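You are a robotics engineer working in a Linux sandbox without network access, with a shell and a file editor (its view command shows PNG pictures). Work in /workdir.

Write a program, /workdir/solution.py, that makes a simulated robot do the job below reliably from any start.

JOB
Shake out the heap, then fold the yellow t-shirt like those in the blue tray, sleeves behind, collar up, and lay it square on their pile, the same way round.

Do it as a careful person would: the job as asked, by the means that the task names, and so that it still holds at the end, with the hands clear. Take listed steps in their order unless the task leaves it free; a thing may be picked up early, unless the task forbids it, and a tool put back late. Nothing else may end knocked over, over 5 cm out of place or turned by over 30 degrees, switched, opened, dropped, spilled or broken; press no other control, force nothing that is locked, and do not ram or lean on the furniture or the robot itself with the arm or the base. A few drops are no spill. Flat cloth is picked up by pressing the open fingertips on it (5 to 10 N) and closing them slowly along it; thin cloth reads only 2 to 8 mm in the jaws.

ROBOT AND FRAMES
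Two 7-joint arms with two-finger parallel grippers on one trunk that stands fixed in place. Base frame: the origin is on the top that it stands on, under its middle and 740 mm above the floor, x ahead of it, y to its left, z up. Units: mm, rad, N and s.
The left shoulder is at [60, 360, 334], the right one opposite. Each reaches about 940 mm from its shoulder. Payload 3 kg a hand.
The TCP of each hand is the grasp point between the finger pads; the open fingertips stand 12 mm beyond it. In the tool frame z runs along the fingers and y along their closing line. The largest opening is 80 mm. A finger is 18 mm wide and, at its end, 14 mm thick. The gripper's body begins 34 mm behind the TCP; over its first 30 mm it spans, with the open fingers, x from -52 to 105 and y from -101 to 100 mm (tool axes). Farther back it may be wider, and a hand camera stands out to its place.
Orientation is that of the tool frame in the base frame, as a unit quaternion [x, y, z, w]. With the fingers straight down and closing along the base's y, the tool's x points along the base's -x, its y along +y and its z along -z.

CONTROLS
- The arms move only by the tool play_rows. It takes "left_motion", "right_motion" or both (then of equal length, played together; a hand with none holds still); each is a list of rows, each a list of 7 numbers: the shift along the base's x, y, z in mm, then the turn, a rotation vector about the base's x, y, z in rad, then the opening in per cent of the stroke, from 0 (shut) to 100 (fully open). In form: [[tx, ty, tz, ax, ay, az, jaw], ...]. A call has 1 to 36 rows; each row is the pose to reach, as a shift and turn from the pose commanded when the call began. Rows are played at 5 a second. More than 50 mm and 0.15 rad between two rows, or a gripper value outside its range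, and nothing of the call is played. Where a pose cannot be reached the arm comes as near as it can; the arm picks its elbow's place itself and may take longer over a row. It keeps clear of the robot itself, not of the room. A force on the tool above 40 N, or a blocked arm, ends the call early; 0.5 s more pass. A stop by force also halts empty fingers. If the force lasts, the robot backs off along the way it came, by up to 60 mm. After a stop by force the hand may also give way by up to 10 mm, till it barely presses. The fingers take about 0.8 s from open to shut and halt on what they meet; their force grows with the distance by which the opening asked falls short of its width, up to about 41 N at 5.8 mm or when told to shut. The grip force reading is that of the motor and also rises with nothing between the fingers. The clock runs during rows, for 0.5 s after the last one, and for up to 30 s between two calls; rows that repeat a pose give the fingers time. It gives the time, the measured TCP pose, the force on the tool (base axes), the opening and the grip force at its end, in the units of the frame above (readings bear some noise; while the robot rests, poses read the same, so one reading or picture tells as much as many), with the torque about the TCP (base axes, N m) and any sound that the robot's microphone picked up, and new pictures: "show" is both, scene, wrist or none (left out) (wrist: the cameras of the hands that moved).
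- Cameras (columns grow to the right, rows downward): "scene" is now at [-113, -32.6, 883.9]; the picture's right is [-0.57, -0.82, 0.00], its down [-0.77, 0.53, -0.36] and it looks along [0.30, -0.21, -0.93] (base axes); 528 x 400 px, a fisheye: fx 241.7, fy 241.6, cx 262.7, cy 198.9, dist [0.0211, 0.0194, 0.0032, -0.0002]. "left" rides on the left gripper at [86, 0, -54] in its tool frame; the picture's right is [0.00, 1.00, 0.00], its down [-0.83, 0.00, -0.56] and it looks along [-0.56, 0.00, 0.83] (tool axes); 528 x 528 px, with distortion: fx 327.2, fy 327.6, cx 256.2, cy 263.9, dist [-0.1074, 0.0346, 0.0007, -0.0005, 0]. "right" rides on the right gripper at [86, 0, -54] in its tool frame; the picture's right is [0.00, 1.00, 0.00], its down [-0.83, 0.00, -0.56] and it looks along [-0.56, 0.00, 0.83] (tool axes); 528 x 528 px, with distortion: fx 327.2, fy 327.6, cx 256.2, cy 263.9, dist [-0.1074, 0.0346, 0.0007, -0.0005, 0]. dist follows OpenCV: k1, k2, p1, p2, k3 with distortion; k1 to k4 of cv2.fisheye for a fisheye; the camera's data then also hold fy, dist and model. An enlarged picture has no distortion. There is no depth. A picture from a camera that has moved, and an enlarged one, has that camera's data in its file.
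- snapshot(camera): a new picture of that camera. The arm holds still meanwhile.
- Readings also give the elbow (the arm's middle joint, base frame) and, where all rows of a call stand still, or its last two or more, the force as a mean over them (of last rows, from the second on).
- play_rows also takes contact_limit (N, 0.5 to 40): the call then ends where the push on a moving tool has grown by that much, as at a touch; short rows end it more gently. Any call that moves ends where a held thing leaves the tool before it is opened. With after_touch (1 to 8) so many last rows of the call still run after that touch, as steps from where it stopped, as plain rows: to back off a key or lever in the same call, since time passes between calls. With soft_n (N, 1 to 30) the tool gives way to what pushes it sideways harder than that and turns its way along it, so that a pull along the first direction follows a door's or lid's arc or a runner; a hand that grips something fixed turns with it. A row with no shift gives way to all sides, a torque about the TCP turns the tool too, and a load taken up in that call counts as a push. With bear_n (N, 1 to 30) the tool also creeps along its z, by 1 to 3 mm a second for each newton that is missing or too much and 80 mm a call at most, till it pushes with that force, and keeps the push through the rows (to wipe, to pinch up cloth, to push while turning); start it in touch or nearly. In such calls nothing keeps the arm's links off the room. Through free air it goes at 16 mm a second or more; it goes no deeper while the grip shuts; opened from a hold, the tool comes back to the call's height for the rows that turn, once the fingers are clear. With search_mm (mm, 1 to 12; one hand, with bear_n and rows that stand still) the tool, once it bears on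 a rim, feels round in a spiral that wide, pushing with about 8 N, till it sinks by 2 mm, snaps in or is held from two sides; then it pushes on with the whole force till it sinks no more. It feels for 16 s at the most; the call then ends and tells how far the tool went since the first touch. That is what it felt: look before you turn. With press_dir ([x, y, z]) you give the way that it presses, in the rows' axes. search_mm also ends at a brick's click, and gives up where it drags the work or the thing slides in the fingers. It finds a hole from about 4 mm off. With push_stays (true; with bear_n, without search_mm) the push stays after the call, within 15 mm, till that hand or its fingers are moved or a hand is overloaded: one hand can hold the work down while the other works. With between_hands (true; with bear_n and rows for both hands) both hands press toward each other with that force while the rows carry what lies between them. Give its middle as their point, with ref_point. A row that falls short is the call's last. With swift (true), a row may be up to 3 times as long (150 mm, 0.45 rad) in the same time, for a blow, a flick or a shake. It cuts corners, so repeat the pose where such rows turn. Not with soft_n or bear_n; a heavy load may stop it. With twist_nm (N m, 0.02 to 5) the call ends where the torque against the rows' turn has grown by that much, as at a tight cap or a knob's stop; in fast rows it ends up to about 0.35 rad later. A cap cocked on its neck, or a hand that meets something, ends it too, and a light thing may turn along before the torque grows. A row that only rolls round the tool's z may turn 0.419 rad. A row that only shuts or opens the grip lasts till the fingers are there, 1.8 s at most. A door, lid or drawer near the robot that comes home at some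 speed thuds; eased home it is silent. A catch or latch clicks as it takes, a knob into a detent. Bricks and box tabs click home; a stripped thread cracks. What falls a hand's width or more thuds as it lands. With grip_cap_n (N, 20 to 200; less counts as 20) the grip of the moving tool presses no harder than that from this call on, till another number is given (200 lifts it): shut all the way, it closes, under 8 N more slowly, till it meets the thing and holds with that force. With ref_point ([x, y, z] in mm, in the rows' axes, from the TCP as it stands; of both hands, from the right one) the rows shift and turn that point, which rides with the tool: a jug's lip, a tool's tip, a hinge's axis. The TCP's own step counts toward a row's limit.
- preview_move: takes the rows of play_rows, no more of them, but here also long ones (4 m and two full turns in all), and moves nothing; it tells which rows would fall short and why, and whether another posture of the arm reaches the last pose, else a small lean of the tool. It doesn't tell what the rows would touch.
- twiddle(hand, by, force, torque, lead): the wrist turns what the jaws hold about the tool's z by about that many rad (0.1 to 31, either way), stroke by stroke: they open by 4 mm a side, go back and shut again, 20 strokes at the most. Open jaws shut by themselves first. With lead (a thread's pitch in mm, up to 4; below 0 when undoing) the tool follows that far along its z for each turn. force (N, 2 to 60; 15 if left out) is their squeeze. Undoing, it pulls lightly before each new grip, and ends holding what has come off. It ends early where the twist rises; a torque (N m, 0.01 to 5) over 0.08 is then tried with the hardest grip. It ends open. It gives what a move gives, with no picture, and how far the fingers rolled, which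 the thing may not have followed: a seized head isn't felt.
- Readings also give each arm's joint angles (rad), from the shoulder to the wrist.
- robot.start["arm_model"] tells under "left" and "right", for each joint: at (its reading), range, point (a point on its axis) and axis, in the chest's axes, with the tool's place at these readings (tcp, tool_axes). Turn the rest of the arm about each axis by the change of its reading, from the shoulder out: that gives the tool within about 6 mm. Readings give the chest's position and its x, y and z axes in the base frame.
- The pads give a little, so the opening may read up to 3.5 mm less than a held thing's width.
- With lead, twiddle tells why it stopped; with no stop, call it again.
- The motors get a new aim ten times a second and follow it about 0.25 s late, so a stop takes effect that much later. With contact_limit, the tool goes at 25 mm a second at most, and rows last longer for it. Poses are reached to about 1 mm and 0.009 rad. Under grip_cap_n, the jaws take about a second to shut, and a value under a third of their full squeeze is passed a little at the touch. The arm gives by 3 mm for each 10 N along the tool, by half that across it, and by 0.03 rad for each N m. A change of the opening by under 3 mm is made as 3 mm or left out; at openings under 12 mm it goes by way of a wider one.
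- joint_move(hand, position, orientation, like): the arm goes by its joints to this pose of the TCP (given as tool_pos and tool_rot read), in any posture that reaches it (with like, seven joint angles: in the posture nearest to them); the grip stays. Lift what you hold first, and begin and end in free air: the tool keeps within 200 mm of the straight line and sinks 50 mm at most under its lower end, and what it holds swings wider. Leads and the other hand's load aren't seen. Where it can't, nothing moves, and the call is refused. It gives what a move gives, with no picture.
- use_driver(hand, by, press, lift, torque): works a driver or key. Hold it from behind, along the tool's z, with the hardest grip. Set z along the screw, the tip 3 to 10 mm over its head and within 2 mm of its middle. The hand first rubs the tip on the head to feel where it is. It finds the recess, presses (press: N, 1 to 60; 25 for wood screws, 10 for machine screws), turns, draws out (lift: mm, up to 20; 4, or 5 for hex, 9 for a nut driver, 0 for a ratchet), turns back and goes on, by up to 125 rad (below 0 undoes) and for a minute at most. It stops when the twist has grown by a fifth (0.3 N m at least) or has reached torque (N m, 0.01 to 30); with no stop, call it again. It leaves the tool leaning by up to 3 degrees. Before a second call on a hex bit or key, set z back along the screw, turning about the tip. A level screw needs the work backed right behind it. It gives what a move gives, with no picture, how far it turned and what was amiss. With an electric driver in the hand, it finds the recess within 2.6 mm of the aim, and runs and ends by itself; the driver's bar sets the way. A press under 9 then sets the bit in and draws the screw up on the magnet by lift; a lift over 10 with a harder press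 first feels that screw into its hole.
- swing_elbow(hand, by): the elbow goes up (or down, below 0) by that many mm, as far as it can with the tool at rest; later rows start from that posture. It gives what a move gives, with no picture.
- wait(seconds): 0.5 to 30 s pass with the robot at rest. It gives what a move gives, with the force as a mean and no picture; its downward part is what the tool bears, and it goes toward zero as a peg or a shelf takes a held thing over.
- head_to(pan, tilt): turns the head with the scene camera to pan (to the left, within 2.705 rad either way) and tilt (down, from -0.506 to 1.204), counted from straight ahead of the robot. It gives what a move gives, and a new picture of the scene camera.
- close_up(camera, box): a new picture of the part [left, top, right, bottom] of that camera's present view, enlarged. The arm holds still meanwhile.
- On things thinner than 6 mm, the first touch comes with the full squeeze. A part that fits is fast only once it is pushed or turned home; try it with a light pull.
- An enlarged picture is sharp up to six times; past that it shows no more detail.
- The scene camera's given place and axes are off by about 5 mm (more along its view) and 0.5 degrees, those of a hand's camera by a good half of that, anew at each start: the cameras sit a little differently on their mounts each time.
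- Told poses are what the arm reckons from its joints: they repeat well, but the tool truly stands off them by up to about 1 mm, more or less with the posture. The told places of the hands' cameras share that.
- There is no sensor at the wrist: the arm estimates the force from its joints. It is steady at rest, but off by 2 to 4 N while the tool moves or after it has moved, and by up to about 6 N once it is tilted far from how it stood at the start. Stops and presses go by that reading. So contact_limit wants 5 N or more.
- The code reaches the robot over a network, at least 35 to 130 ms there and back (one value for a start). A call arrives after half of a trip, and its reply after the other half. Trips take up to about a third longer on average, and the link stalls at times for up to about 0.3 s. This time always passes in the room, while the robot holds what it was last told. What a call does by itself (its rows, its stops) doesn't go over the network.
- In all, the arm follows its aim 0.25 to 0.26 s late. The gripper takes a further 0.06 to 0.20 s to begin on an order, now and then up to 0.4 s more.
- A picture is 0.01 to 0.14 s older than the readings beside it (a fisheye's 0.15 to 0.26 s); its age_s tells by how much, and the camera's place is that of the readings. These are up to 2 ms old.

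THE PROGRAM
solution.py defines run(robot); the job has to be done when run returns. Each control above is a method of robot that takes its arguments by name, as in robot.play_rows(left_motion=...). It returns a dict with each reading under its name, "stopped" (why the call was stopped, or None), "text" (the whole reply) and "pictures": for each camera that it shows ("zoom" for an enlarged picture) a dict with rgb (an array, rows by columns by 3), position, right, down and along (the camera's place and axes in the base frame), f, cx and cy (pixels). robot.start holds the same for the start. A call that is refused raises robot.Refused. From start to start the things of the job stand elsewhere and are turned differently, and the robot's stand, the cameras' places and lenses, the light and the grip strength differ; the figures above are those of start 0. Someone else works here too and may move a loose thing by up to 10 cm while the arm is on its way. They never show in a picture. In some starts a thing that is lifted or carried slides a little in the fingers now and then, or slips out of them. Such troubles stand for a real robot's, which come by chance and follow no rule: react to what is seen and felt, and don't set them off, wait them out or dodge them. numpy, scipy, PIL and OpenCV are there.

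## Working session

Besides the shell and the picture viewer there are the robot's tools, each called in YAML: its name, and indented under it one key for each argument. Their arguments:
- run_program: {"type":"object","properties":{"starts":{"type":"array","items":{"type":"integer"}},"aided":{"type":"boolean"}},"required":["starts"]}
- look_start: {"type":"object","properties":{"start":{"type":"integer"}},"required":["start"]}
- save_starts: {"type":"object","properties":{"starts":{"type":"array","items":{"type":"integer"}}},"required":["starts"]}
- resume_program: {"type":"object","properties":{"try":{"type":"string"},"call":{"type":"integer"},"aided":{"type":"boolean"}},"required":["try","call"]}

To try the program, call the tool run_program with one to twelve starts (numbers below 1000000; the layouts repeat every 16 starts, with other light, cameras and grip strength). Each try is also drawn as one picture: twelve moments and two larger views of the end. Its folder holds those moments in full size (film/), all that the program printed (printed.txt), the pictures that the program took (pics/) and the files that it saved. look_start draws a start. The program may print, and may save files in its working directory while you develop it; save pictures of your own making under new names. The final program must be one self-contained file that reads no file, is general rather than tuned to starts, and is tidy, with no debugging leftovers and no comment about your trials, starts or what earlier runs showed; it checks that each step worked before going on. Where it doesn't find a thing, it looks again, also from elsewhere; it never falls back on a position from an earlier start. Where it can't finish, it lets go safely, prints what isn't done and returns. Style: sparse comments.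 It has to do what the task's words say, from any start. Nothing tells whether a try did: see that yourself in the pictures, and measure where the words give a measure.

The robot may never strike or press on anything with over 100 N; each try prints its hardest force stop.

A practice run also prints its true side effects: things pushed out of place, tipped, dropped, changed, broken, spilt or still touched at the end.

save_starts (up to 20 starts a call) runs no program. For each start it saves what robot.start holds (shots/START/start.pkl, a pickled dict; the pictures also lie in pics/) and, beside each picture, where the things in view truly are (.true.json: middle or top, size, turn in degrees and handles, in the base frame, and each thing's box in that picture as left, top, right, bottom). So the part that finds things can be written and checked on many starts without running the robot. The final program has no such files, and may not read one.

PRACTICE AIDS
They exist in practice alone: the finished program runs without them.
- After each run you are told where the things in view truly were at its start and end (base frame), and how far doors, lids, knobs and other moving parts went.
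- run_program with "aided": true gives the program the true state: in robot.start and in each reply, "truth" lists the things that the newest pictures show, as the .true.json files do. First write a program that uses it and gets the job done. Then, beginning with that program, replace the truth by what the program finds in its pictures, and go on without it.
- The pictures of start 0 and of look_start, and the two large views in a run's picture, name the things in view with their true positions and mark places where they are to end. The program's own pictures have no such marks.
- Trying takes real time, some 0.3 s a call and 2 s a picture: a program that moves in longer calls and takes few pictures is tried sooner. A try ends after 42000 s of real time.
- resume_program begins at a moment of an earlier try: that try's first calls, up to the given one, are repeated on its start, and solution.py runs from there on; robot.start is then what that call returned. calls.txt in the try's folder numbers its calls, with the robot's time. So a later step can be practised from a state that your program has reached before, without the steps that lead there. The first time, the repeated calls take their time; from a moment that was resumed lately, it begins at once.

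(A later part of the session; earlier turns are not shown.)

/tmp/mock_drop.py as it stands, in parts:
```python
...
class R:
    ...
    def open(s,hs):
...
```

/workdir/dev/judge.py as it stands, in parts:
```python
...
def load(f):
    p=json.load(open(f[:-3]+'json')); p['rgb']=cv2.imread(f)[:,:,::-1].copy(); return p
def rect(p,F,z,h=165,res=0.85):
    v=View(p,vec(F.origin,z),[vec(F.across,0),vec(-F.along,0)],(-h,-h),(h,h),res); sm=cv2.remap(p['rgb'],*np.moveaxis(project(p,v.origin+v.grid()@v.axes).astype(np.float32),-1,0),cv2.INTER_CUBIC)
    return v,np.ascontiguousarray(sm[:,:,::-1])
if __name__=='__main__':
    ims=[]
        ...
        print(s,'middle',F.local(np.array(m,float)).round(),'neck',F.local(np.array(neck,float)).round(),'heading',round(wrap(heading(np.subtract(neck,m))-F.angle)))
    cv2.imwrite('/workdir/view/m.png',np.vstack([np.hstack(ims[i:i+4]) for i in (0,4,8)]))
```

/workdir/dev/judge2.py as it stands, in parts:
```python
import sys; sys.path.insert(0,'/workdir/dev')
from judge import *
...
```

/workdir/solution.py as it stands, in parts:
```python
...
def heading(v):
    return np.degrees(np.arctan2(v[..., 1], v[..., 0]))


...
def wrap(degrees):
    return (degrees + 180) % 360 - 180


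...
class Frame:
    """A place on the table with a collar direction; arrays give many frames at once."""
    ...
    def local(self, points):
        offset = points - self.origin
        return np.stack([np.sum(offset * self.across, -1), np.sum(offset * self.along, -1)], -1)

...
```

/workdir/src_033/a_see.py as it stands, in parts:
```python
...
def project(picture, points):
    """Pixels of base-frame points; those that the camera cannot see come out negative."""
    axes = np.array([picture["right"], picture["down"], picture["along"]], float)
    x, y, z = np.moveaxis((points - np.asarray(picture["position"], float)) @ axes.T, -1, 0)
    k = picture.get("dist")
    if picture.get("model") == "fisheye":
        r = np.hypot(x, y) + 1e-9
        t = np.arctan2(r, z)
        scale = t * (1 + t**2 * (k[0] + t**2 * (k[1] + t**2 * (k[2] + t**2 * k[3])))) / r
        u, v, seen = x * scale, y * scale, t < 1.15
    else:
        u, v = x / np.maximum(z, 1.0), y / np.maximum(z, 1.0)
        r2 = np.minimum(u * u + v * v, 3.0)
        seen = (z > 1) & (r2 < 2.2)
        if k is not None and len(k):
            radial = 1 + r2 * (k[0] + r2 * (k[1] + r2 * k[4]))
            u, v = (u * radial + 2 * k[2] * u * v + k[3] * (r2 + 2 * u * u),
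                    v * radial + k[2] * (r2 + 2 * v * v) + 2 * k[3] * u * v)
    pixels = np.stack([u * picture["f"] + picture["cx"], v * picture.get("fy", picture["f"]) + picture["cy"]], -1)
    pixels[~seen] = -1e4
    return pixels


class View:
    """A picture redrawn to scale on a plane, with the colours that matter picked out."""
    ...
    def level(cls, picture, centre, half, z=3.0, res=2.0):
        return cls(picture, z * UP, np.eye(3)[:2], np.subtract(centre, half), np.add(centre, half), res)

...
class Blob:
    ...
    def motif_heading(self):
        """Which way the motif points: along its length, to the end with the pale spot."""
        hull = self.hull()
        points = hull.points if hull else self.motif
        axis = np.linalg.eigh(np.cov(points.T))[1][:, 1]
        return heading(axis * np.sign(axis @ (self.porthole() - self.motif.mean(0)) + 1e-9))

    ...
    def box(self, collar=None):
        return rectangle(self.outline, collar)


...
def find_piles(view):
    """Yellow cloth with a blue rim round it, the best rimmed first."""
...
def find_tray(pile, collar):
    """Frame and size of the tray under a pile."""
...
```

run_program:
  starts: [212,213,214,215,216,217,218,219,220,221,222,223]
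  aided: false

```text
start 212: the program ran to its end; ended at 557 s after 375 calls; force stops 0; side effects: none; picture: runs/033_start212/film.png
truly, at the start (base frame, mm): yellow t-shirt middle [334.0, -119.0, 31.0], its own corners (two of the hem, then the upper outer ends) [[376.0, -107.0, 2.0], [334.0, -150.0, 1.0], [310.0, -208.0, 1.0], [332.0, -58.0, 1.0]], the middle of its top edge [289.0, -155.0, 22.0], 20% lying open; folded yellow t-shirt middle [406.0, -439.0, 35.0], turned -46.0 degrees; folded yellow t-shirt middle [412.0, -430.0, 14.0], turned -48.0 degrees; shirt tray middle [401.0, -437.0, 6.0], turned -47.0 degrees
truly, at the end (base frame, mm): yellow t-shirt middle [397.0, -445.0, 59.0], its own corners (two of the hem, then the upper outer ends) [[434.0, -388.0, 62.0], [444.0, -423.0, 54.0], [445.0, -435.0, 57.0], [464.0, -430.0, 60.0]], the middle of its top edge [488.0, -359.0, 47.0], 29% lying open; folded yellow t-shirt middle [406.0, -438.0, 35.0], turned -46.0 degrees; folded yellow t-shirt middle [411.0, -429.0, 14.0], turned -48.0 degrees; shirt tray middle [401.0, -436.0, 6.0], turned -47.0 degrees
Opening the shirt up again: it cannot be finished as it lies.

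start 213: the program ran to its end; ended at 276 s after 175 calls; force stops 0; side effects: none; picture: runs/033_start213/film.png
truly, at the start (base frame, mm): yellow t-shirt middle [490.0, 325.0, 31.0], its own corners (two of the hem, then the upper outer ends) [[498.0, 368.0, 2.0], [518.0, 311.0, 1.0], [559.0, 264.0, 1.0], [435.0, 349.0, 1.0]], the middle of its top edge [503.0, 268.0, 22.0], 20% lying open
truly, at the end (base frame, mm): yellow t-shirt middle [811.0, 392.0, 59.0], its own corners (two of the hem, then the upper outer ends) [[753.0, 430.0, 54.0], [770.0, 459.0, 62.0], [794.0, 443.0, 55.0], [761.0, 396.0, 56.0]], the middle of its top edge [729.0, 478.0, 47.0], 29% lying open; folded yellow t-shirt middle [804.0, 393.0, 35.0], turned 47.0 degrees

start 214: the program ran to its end; ended at 518 s after 336 calls; force stops 0; side effects: none; picture: runs/033_start214/film.png
truly, at the start (base frame, mm): yellow t-shirt middle [515.0, 283.0, 31.0], its own corners (two of the hem, then the upper outer ends) [[529.0, 324.0, 2.0], [542.0, 266.0, 1.0], [577.0, 214.0, 1.0], [464.0, 314.0, 1.0]], the middle of its top edge [521.0, 225.0, 22.0], 20% lying open; folded yellow t-shirt middle [827.0, 360.0, 35.0], turned 48.0 degrees
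truly, at the end (base frame, mm): yellow t-shirt middle [829.0, 353.0, 60.0], its own corners (two of the hem, then the upper outer ends) [[769.0, 387.0, 69.0], [810.0, 430.0, 61.0], [818.0, 362.0, 78.0], [792.0, 343.0, 54.0]], the middle of its top edge [745.0, 436.0, 47.0], 28% lying open
Opening the shirt up again: it cannot be finished as it lies.

start 215: the program ran to its end; ended at 255 s after 156 calls; force stops 1, the hardest at 40 N; side effects: none; picture: runs/033_start215/film.png
truly, at the start (base frame, mm): yellow t-shirt middle [322.0, 470.0, 31.0], its own corners (two of the hem, then the upper outer ends) [[293.0, 503.0, 2.0], [350.0, 484.0, 1.0], [413.0, 488.0, 1.0], [269.0, 442.0, 1.0]], the middle of its top edge [375.0, 446.0, 22.0], 20% lying open
truly, at the end (base frame, mm): yellow t-shirt middle [489.0, 753.0, 61.0], its own corners (two of the hem, then the upper outer ends) [[406.0, 702.0, 51.0], [423.0, 786.0, 53.0], [487.0, 789.0, 55.0], [440.0, 774.0, 75.0]], the middle of its top edge [376.0, 760.0, 47.0], 28% lying open

start 216: the program ran to its end; ended at 276 s after 176 calls; force stops 0; side effects: none; picture: runs/033_start216/film.png
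truly, at the start (base frame, mm): yellow t-shirt middle [330.0, -91.0, 31.0], its own corners (two of the hem, then the upper outer ends) [[373.0, -86.0, 2.0], [326.0, -122.0, 1.0], [294.0, -176.0, 1.0], [336.0, -31.0, 1.0]], the middle of its top edge [280.0, -121.0, 22.0], 20% lying open; folded yellow t-shirt middle [420.0, -425.0, 35.0], turned -41.0 degrees; folded yellow t-shirt middle [424.0, -411.0, 14.0], turned -44.0 degrees; shirt tray middle [414.0, -424.0, 6.0], turned -42.0 degrees
truly, at the end (base frame, mm): yellow t-shirt middle [419.0, -437.0, 58.0], its own corners (two of the hem, then the upper outer ends) [[447.0, -396.0, 70.0], [498.0, -435.0, 55.0], [443.0, -417.0, 50.0], [480.0, -389.0, 55.0]], the middle of its top edge [508.0, -346.0, 47.0], 30% lying open; folded yellow t-shirt middle [425.0, -416.0, 35.0], turned -41.0 degrees; folded yellow t-shirt middle [429.0, -403.0, 14.0], turned -43.0 degrees; shirt tray middle [419.0, -419.0, 6.0], turned -42.0 degrees

start 217: the program ran to its end; ended at 462 s after 298 calls; force stops 0; side effects: none; picture: runs/033_start217/film.png
truly, at the start (base frame, mm): yellow t-shirt middle [519.0, 374.0, 31.0], its own corners (two of the hem, then the upper outer ends) [[520.0, 418.0, 2.0], [548.0, 365.0, 1.0], [597.0, 325.0, 1.0], [460.0, 390.0, 1.0]], the middle of its top edge [540.0, 320.0, 22.0], 20% lying open
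truly, at the end (base frame, mm): yellow t-shirt middle [834.0, 408.0, 60.0], its own corners (two of the hem, then the upper outer ends) [[783.0, 432.0, 54.0], [821.0, 459.0, 54.0], [784.0, 467.0, 47.0], [794.0, 405.0, 55.0]], the middle of its top edge [732.0, 492.0, 47.0], 31% lying open

start 218: the program ran to its end; ended at 269 s after 175 calls; force stops 0; side effects: none; picture: runs/033_start218/film.png
truly, at the start (base frame, mm): yellow t-shirt middle [364.0, 270.0, 31.0], its own corners (two of the hem, then the upper outer ends) [[325.0, 289.0, 2.0], [385.0, 294.0, 1.0], [441.0, 322.0, 1.0], [327.0, 223.0, 1.0]], the middle of its top edge [422.0, 267.0, 22.0], 20% lying open; folded yellow t-shirt middle [509.0, 543.0, 35.0], turned 93.0 degrees; folded yellow t-shirt middle [497.0, 537.0, 14.0], turned 91.0 degrees; shirt tray middle [512.0, 538.0, 6.0], turned 92.0 degrees
truly, at the end (base frame, mm): yellow t-shirt middle [518.0, 546.0, 59.0], its own corners (two of the hem, then the upper outer ends) [[453.0, 477.0, 57.0], [450.0, 581.0, 58.0], [498.0, 529.0, 50.0], [442.0, 556.0, 58.0]], the middle of its top edge [401.0, 558.0, 47.0], 30% lying open; folded yellow t-shirt middle [507.0, 544.0, 35.0], turned 94.0 degrees; folded yellow t-shirt middle [494.0, 537.0, 14.0], turned 91.0 degrees; shirt tray middle [510.0, 539.0, 6.0], turned 93.0 degrees

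start 219: the program ran to its end; ended at 940 s after 611 calls; force stops 0; side effects: none; picture: runs/033_start219/film.png
truly, at the start (base frame, mm): yellow t-shirt middle [345.0, -105.0, 31.0], its own corners (two of the hem, then the upper outer ends) [[389.0, -104.0, 2.0], [338.0, -135.0, 1.0], [301.0, -186.0, 1.0], [357.0, -46.0, 1.0]], the middle of its top edge [293.0, -129.0, 22.0], 20% lying open; folded yellow t-shirt middle [392.0, -452.0, 35.0], turned -44.0 degrees; folded yellow t-shirt middle [396.0, -442.0, 14.0], turned -46.0 degrees; shirt tray middle [387.0, -450.0, 6.0], turned -45.0 degrees
truly, at the end (base frame, mm): yellow t-shirt middle [387.0, -453.0, 59.0], its own corners (two of the hem, then the upper outer ends) [[423.0, -378.0, 61.0], [438.0, -411.0, 62.0], [465.0, -439.0, 56.0], [409.0, -424.0, 50.0]], the middle of its top edge [454.0, -362.0, 47.0], 28% lying open; folded yellow t-shirt middle [393.0, -450.0, 35.0], turned -44.0 degrees; folded yellow t-shirt middle [397.0, -440.0, 14.0], turned -46.0 degrees; shirt tray middle [388.0, -449.0, 6.0], turned -45.0 degrees
Trying again: a pose was out of reach
Opening the shirt up again: it cannot be finished as it lies.
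Taking the shirt off the pile again: it does not lie square.

start 220: the program ran to its end; ended at 482 s after 299 calls; force stops 1, the hardest at 40 N; side effects: none; picture: runs/033_start220/film.png
truly, at the start (base frame, mm): yellow t-shirt middle [362.0, -110.0, 31.0], its own corners (two of the hem, then the upper outer ends) [[405.0, -104.0, 2.0], [358.0, -141.0, 1.0], [327.0, -196.0, 1.0], [367.0, -50.0, 1.0]], the middle of its top edge [312.0, -141.0, 22.0], 20% lying open; folded yellow t-shirt middle [354.0, -483.0, 35.0], turned -43.0 degrees; folded yellow t-shirt middle [358.0, -473.0, 14.0], turned -46.0 degrees; shirt tray middle [349.0, -482.0, 6.0], turned -45.0 degrees
truly, at the end (base frame, mm): yellow t-shirt middle [357.0, -488.0, 61.0], its own corners (two of the hem, then the upper outer ends) [[380.0, -412.0, 60.0], [452.0, -478.0, 47.0], [387.0, -462.0, 50.0], [430.0, -471.0, 75.0]], the middle of its top edge [429.0, -400.0, 47.0], 27% lying open; folded yellow t-shirt middle [353.0, -485.0, 35.0], turned -43.0 degrees; folded yellow t-shirt middle [357.0, -475.0, 14.0], turned -46.0 degrees; shirt tray middle [348.0, -484.0, 6.0], turned -44.0 degrees
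Trying again: the hands did not get all layers of the folded shirt
Trying again: the folded shirt cannot be brought to the pile

start 221: the program ran to its end; ended at 456 s after 306 calls; force stops 0; side effects: none; picture: runs/033_start221/film.png
truly, at the start (base frame, mm): yellow t-shirt middle [348.0, 249.0, 31.0], its own corners (two of the hem, then the upper outer ends) [[314.0, 275.0, 2.0], [373.0, 268.0, 1.0], [433.0, 285.0, 1.0], [302.0, 210.0, 1.0]], the middle of its top edge [405.0, 236.0, 22.0], 20% lying open; folded yellow t-shirt middle [525.0, 535.0, 35.0], turned 89.0 degrees; folded yellow t-shirt middle [515.0, 533.0, 14.0], turned 87.0 degrees; shirt tray middle [528.0, 531.0, 6.0], turned 88.0 degrees
truly, at the end (base frame, mm): yellow t-shirt middle [538.0, 531.0, 58.0], its own corners (two of the hem, then the upper outer ends) [[465.0, 478.0, 57.0], [469.0, 572.0, 57.0], [502.0, 509.0, 50.0], [477.0, 567.0, 66.0]], the middle of its top edge [420.0, 528.0, 47.0], 29% lying open; folded yellow t-shirt middle [518.0, 532.0, 14.0], turned 87.0 degrees; shirt tray middle [531.0, 530.0, 6.0], turned 88.0 degrees
Trying again: a pose was out of reach

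start 222: the program ran to its end; ended at 289 s after 179 calls; force stops 0; side effects: none; picture: runs/033_start222/film.png
truly, at the start (base frame, mm): yellow t-shirt middle [377.0, 376.0, 31.0], its own corners (two of the hem, then the upper outer ends) [[349.0, 409.0, 2.0], [405.0, 390.0, 1.0], [468.0, 394.0, 1.0], [324.0, 348.0, 1.0]], the middle of its top edge [430.0, 352.0, 22.0], 20% lying open; folded yellow t-shirt middle [421.0, 648.0, 35.0], turned 93.0 degrees; folded yellow t-shirt middle [410.0, 643.0, 14.0], turned 90.0 degrees; shirt tray middle [424.0, 644.0, 6.0], turned 91.0 degrees
truly, at the end (base frame, mm): yellow t-shirt middle [421.0, 644.0, 59.0], its own corners (two of the hem, then the upper outer ends) [[352.0, 620.0, 58.0], [350.0, 696.0, 59.0], [393.0, 647.0, 51.0], [372.0, 680.0, 68.0]], the middle of its top edge [302.0, 633.0, 46.0], 28% lying open

start 223: the program ran to its end; ended at 660 s after 442 calls; force stops 0; side effects: none; picture: runs/033_start223/film.png
truly, at the start (base frame, mm): yellow t-shirt middle [189.0, 78.0, 31.0], its own corners (two of the hem, then the upper outer ends) [[179.0, 120.0, 2.0], [220.0, 78.0, 1.0], [278.0, 52.0, 1.0], [129.0, 77.0, 1.0]], the middle of its top edge [224.0, 32.0, 22.0], 20% lying open; folded yellow t-shirt middle [531.0, 116.0, 35.0], turned 42.0 degrees; folded yellow t-shirt middle [524.0, 123.0, 14.0], turned 39.0 degrees; shirt tray middle [529.0, 111.0, 6.0], turned 41.0 degrees
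truly, at the end (base frame, mm): yellow t-shirt middle [534.0, 111.0, 61.0], its own corners (two of the hem, then the upper outer ends) [[445.0, 137.0, 54.0], [533.0, 189.0, 53.0], [593.0, 183.0, 42.0], [508.0, 143.0, 51.0]], the middle of its top edge [449.0, 190.0, 47.0], 26% lying open; folded yellow t-shirt middle [516.0, 116.0, 35.0], turned 46.0 degrees
Trying again: the tray's rim was missed
Opening the shirt up again: it cannot be finished as it lies.
Trying again: the tray's rim was missed
```

```bash
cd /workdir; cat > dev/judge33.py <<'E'
import sys,glob,json,numpy as np,cv2
sys.path.insert(0,'/workdir/dev')
from judge import *
# start: (shirt middle, neck, top pile shirt x,y,yaw at the end where told, else at the start or from the layout)
T={212:((397,-445),(488,-359),(406,-438,-46)),213:((811,392),(729,478),(804,393,47)),214:((829,353),(745,436),(827,360,48)),215:((489,753),(376,760),(489,753,91)),
216:((419,-437),(508,-346),(425,-416,-41)),217:((834,408),(732,492),(835,428,43)),218:((518,546),(401,558),(507,544,94)),219:((387,-453),(454,-362),(393,-450,-44)),
220:((357,-488),(429,-400),(353,-485,-43)),221:((538,531),(420,528),(528,534,89)),222:((421,644),(302,633),(421,648,93)),223:((534,111),(449,190),(516,116,46))}
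def pics(s): return [f for f in sorted(glob.glob('/workdir/runs/033_start%d/pics/*.png'%s)) if 'scene' not in f and 'zoom' not in f]
if __name__=='__main__':
    ims=[]
    for s,(m,neck,pile) in T.items():
        F=Frame(pile[:2],pile[2]+90)
        p=load(pics(s)[-2]); v,o=rect(p,F,58); px=lambda u,w:(int((u+165)/.85),int((165-w)/.85))
        for d,c in ((0,(0,255,0)),(25,(0,0,255))):
            for a in np.linspace(-1,1,25):
                for q in ((a*(94.5+d),114.5+d),(a*(94.5+d),-114.5-d),(94.5+d,a*(114.5+d)),(-94.5-d,a*(114.5+d))): cv2.circle(o,px(*q),1,c,-1)
        cv2.putText(o,str(s),(4,20),0,.7,(255,255,255),2); ims.append(o)
        print(s,'middle',F.local(np.array(m,float)).round(),'neck',F.local(np.array(neck,float)).round(),'heading',round(wrap(heading(np.subtract(neck,m))-F.angle)))
    cv2.imwrite('/workdir/view/m.png',np.vstack([np.hstack(ims[i:i+4]) for i in (0,4,8)]))
E
python3 dev/judge33.py; cmp solution.py dev/final_033.py && echo same
```

```text
212 middle [ -1. -11.] neck [  0. 114.] heading -1
213 middle [ 4. -6.] neck [ 11. 113.] heading -3
214 middle [-4. -6.] neck [  2. 112.] heading -3
215 middle [0. 0.] neck [  9. 113.] heading -5
216 middle [  9. -20.] neck [ 17. 107.] heading -3
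217 middle [-14. -14.] neck [-32. 117.] heading 8
218 middle [  1. -11.] neck [ 21. 105.] heading -10
219 middle [-2. -6.] neck [-17. 106.] heading 8
220 middle [5. 1.] neck [ -2. 114.] heading 4
221 middle [ -3. -10.] neck [ -8. 108.] heading 2
222 middle [-4.  0.] neck [ -9. 120.] heading 2
223 middle [  9. -16.] neck [  7. 100.] heading 1
same
```

View /workdir/view/m.png

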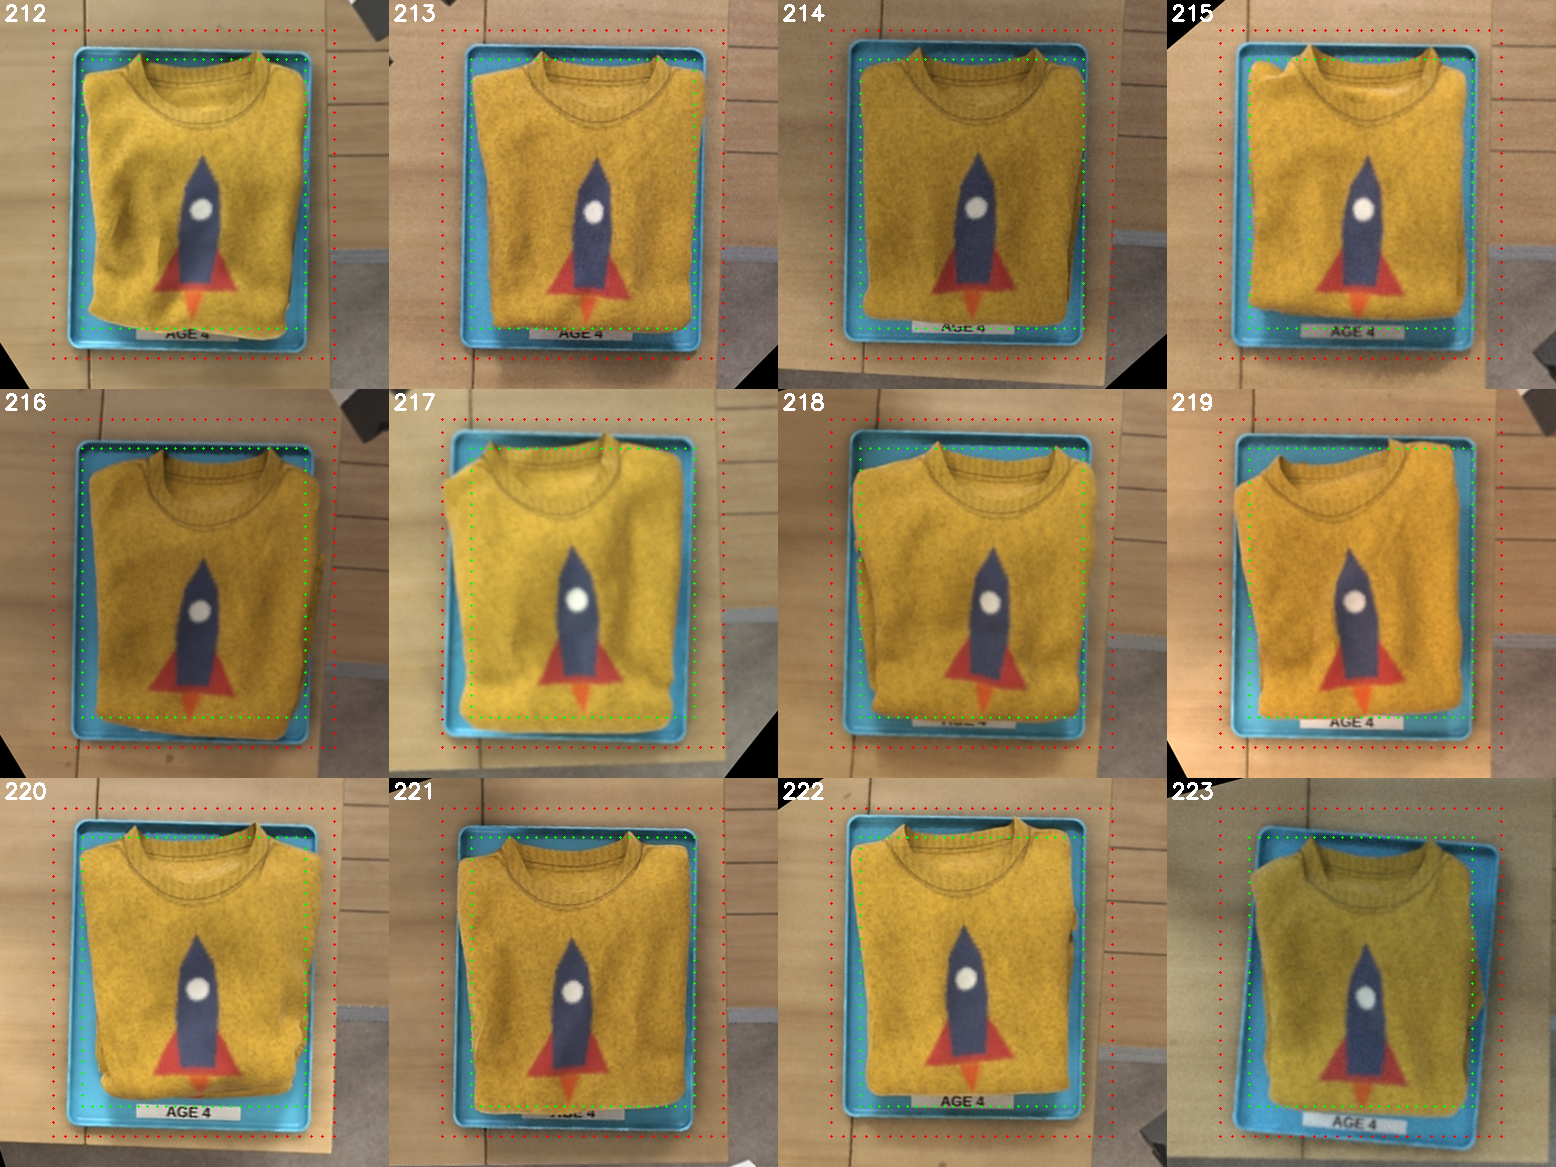

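```bash
cd /workdir; cat > /tmp/z33.py <<'E'
import sys; sys.path.insert(0,'/workdir/dev')
from judge33 import *
cols=[]
for s in (216,220,223,219):
    m,neck,pile=T[s]; F=Frame(pile[:2],pile[2]+90); ims=[rect(load(f),F,52,140,0.68)[1] for f in pics(s)[-2:]]
    for o in ims:
        for u in range(-130,131,10):
            x=int((u+140)/.68); n=6+8*(u%50==0)
            for y in (0,o.shape[0]//2): o[y:y+n,x]=(255,255,255)
    cv2.putText(ims[0],str(s),(4,40),0,.7,(255,255,255),2); cols.append(np.vstack(ims))
cv2.imwrite('/workdir/view/m.png',np.hstack(cols))
for s,(m,neck,pile) in T.items():
    F=Frame(pile[:2],pile[2]+90); p=dict(load(pics(s)[-2]),last_row=350)
    b=find_piles(View.level(p,F.origin,(320,320),58,1.0))[0]; q=F.local(b.outline); G,size=b.box(F.angle); tray,_=find_tray(b,F.angle)
    print(s,'size',size.round(),'edges beyond pile L R fold collar',np.round([-q[:,0].min()-94.5,q[:,0].max()-94.5,-q[:,1].min()-114.5,q[:,1].max()-114.5]).astype(int),'motif skew %.0f'%wrap(b.motif_heading()-F.angle),'tray',F.local(tray.origin).round())
E
python3 /tmp/z33.py
```

```text
212 size [186. 241.] edges beyond pile L R fold collar [-2 -1  5  7] motif skew -4 tray [-4. -4.]
213 size [195. 232.] edges beyond pile L R fold collar [-4 10  2  3] motif skew -3 tray [ 1. -3.]
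214 size [188. 232.] edges beyond pile L R fold collar [-3  2 -4  7] motif skew -3 tray [-5.  1.]
215 size [182. 228.] edges beyond pile L R fold collar [ 0 -7 -9  8] motif skew -3 tray [-5. -3.]
216 size [197. 243.] edges beyond pile L R fold collar [-7 16 15 -1] motif skew -6 tray [-1. -6.]
217 size [202. 252.] edges beyond pile L R fold collar [ 23 -10  11  12] motif skew 3 tray [-11.  -3.]
218 size [205. 235.] edges beyond pile L R fold collar [ 5 11  4  2] motif skew -3 tray [-4. -2.]
219 size [187. 230.] edges beyond pile L R fold collar [ 13 -10  -2   7] motif skew 6 tray [-6. -2.]
220 size [203. 229.] edges beyond pile L R fold collar [ 1 13 -9 12] motif skew -0 tray [-2. -2.]
221 size [196. 235.] edges beyond pile L R fold collar [10 -4  7  1] motif skew -2 tray [-6. -6.]
222 size [185. 231.] edges beyond pile L R fold collar [  6  -7 -10  14] motif skew 2 tray [-6.  3.]
223 size [184. 239.] edges beyond pile L R fold collar [-5  8  5 -3] motif skew -1 tray [  6. -13.]
```

View /workdir/view/m.png

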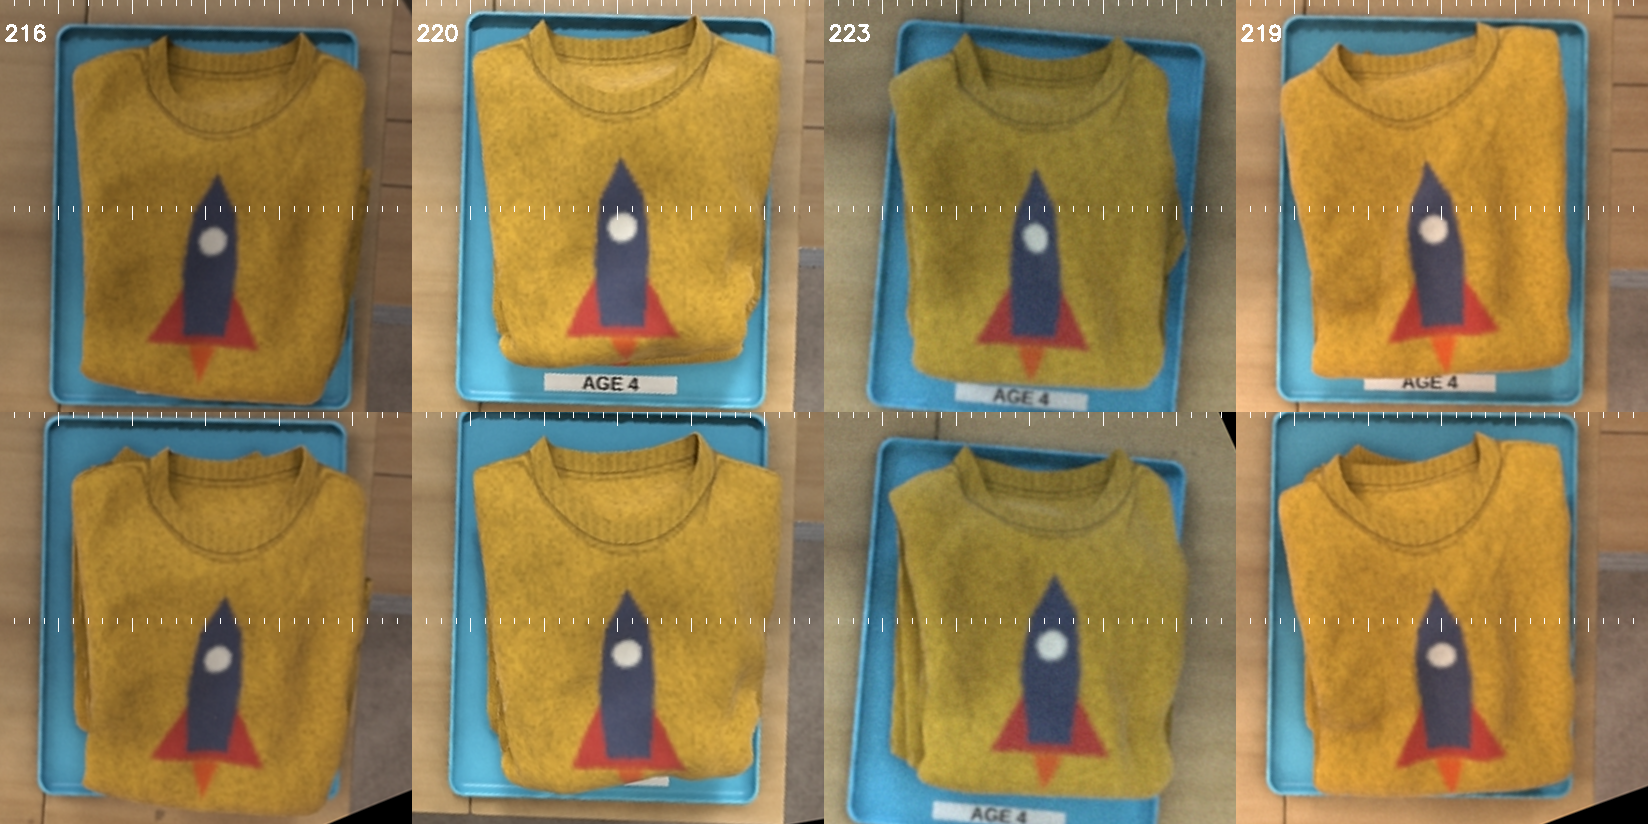

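```bash
cd /workdir; cat > /tmp/seq33.py <<'E'
import sys; sys.path.insert(0,'/workdir/dev')
from judge33 import *
for name,ss in (('a',(219,221)),('b',(212,214,217)),('c',(220,223))):
    ims=[]
    for s in ss:
        for f in pics(s):
            j=json.load(open(f[:-3]+'json')); z=j['position'][2]
            if abs(z-620)>12 and abs(z-450)>9: continue
            o=rect(dict(load(f),last_row=380),Frame((430,50),0),3,480,5.4)[1]
            cv2.putText(o,'%d:%s'%(s,f.split('/')[-1][:3]),(3,13),0,.45,(255,255,255),1); ims.append(o)
    ims+=[0*ims[0]]*(-len(ims)%9)
    cv2.imwrite('/workdir/view/s%s.png'%name,np.vstack([np.hstack(ims[i:i+9]) for i in range(0,len(ims),9)]))
E
python3 /tmp/seq33.py; grep -il "thud\|left the tool\|slip" runs/033_start*/calls.txt runs/033_start*/printed.txt
```

```text
(no output)
```

View /workdir/view/sa.png

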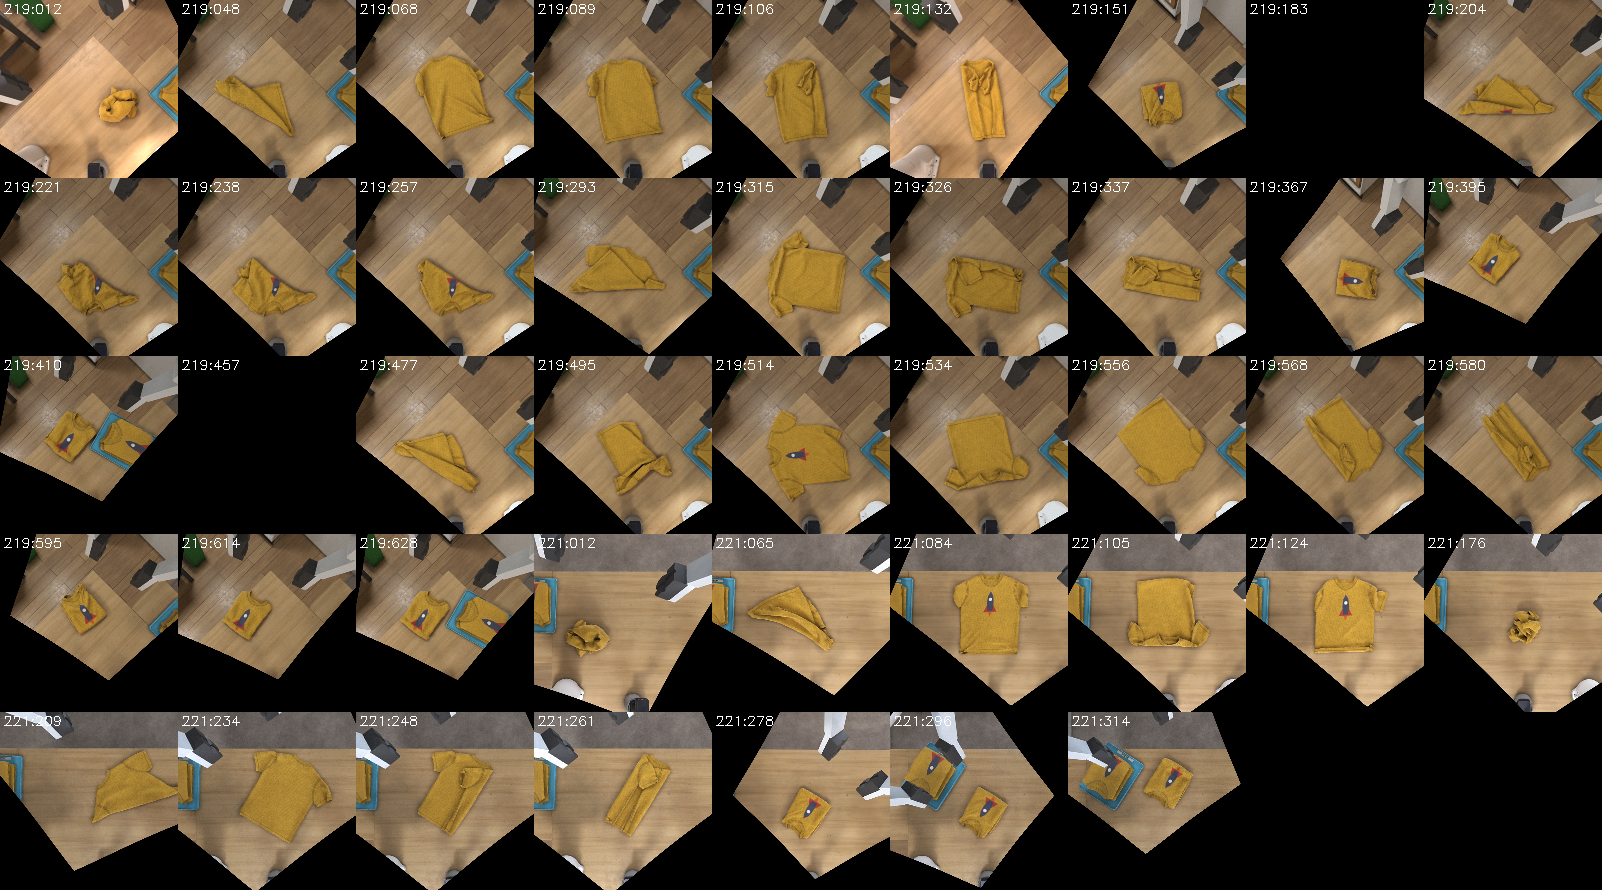

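View /workdir/view/sb.png

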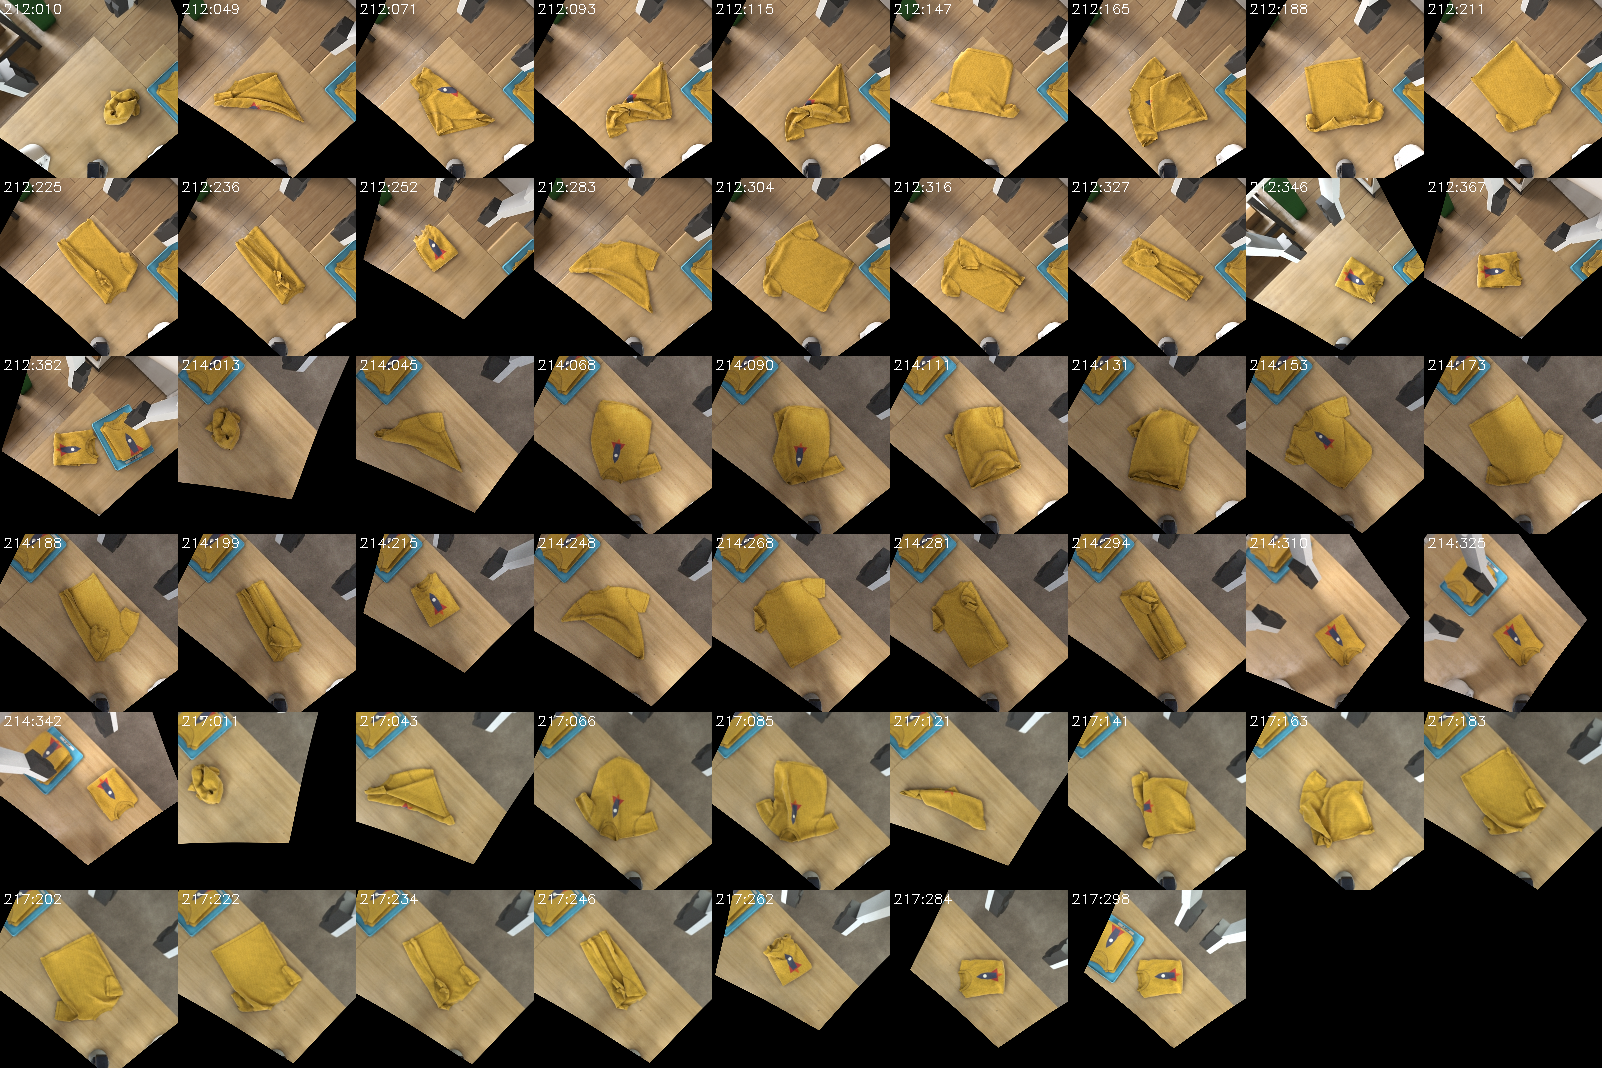

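View /workdir/view/sc.png

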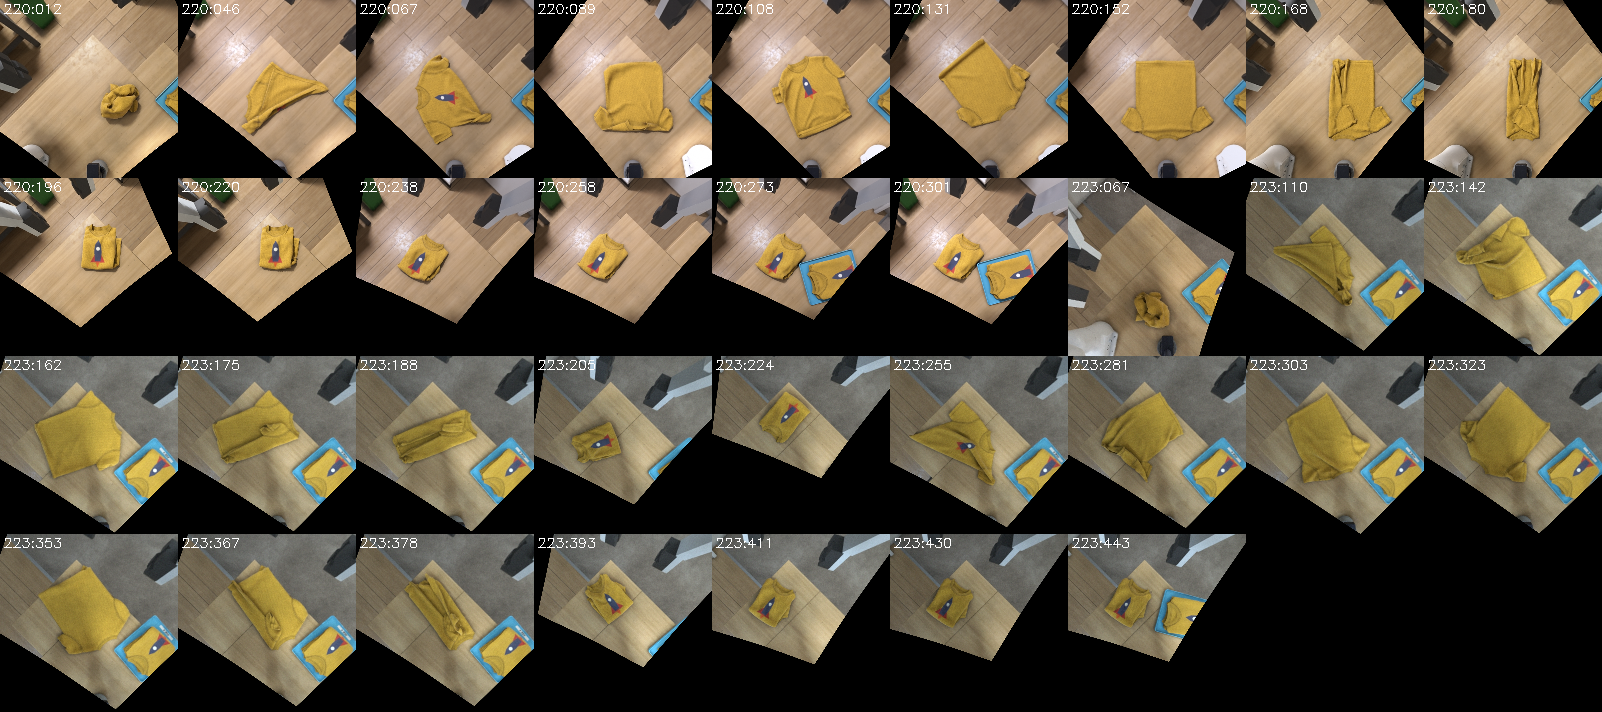

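```bash
cd /workdir; cmp solution.py runs/033_start223/solution.py && echo "identical to the program that ran"; grep -n -E "^(import|from) " solution.py | cut -c1-70 | tr '\n' ';'; echo; grep -n -E "open\(|pickle|imread|imwrite|truth|DEV" solution.py; grep -c "#" solution.py; python3 - <<'E'
import cv2,glob,numpy as np
ims=[]
for s in range(212,224):
    i=cv2.imread(sorted(glob.glob('/workdir/runs/033_start%d/film/[01]*s.png'%s))[-1]); i=cv2.resize(i,(360,int(360*i.shape[0]/i.shape[1]))); cv2.putText(i,str(s),(4,40),0,.7,(0,255,0),2); ims.append(i)
cv2.imwrite('/workdir/view/m.png',np.vstack([np.hstack(ims[k:k+4]) for k in (0,4,8)]))
E
```

```text
identical to the program that ran
2:import re;3:from contextlib import suppress;4:from functools import partial;5:from itertools import permutations, product;7:import cv2;8:import numpy as np;9:from scipy.ndimage import binary_fill_holes, gaussian_filter1d, maxi;10:from scipy.spatial import cKDTree;11:from scipy.spatial.transform import Rotation;
22
```

View /workdir/view/m.png

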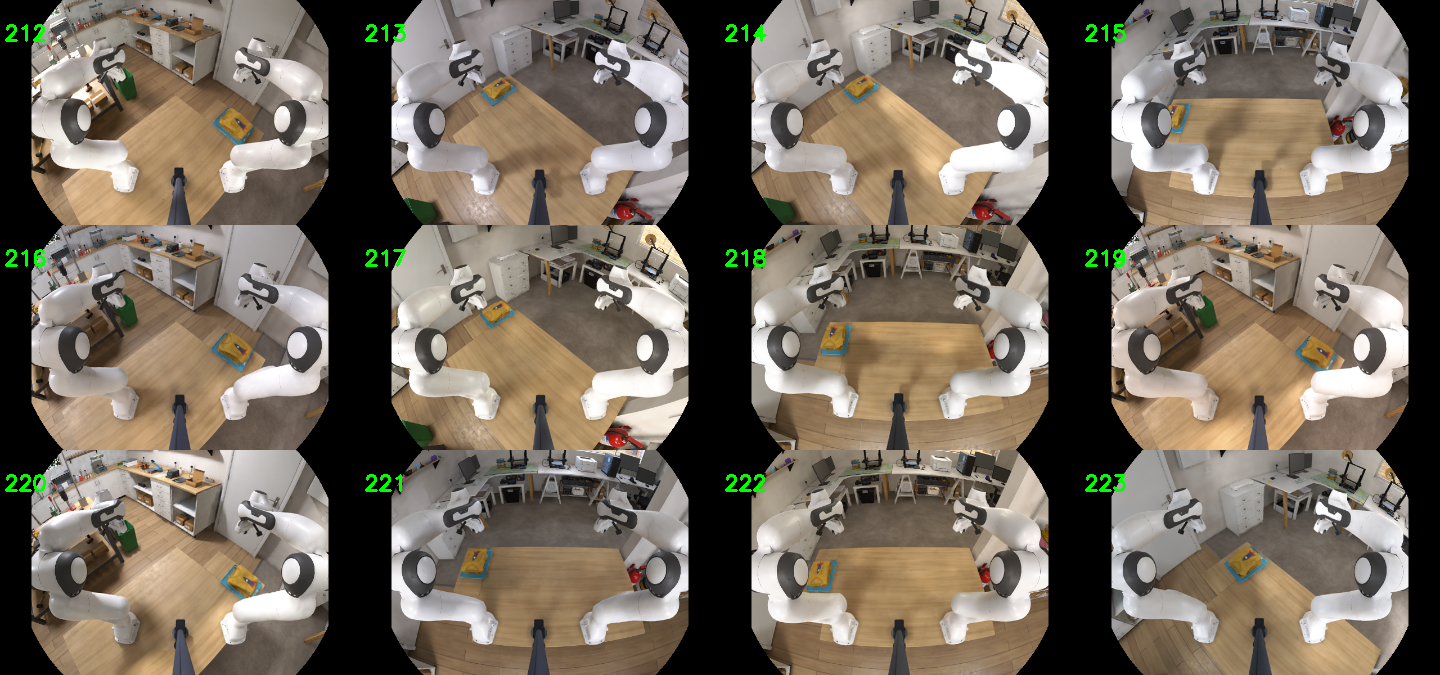

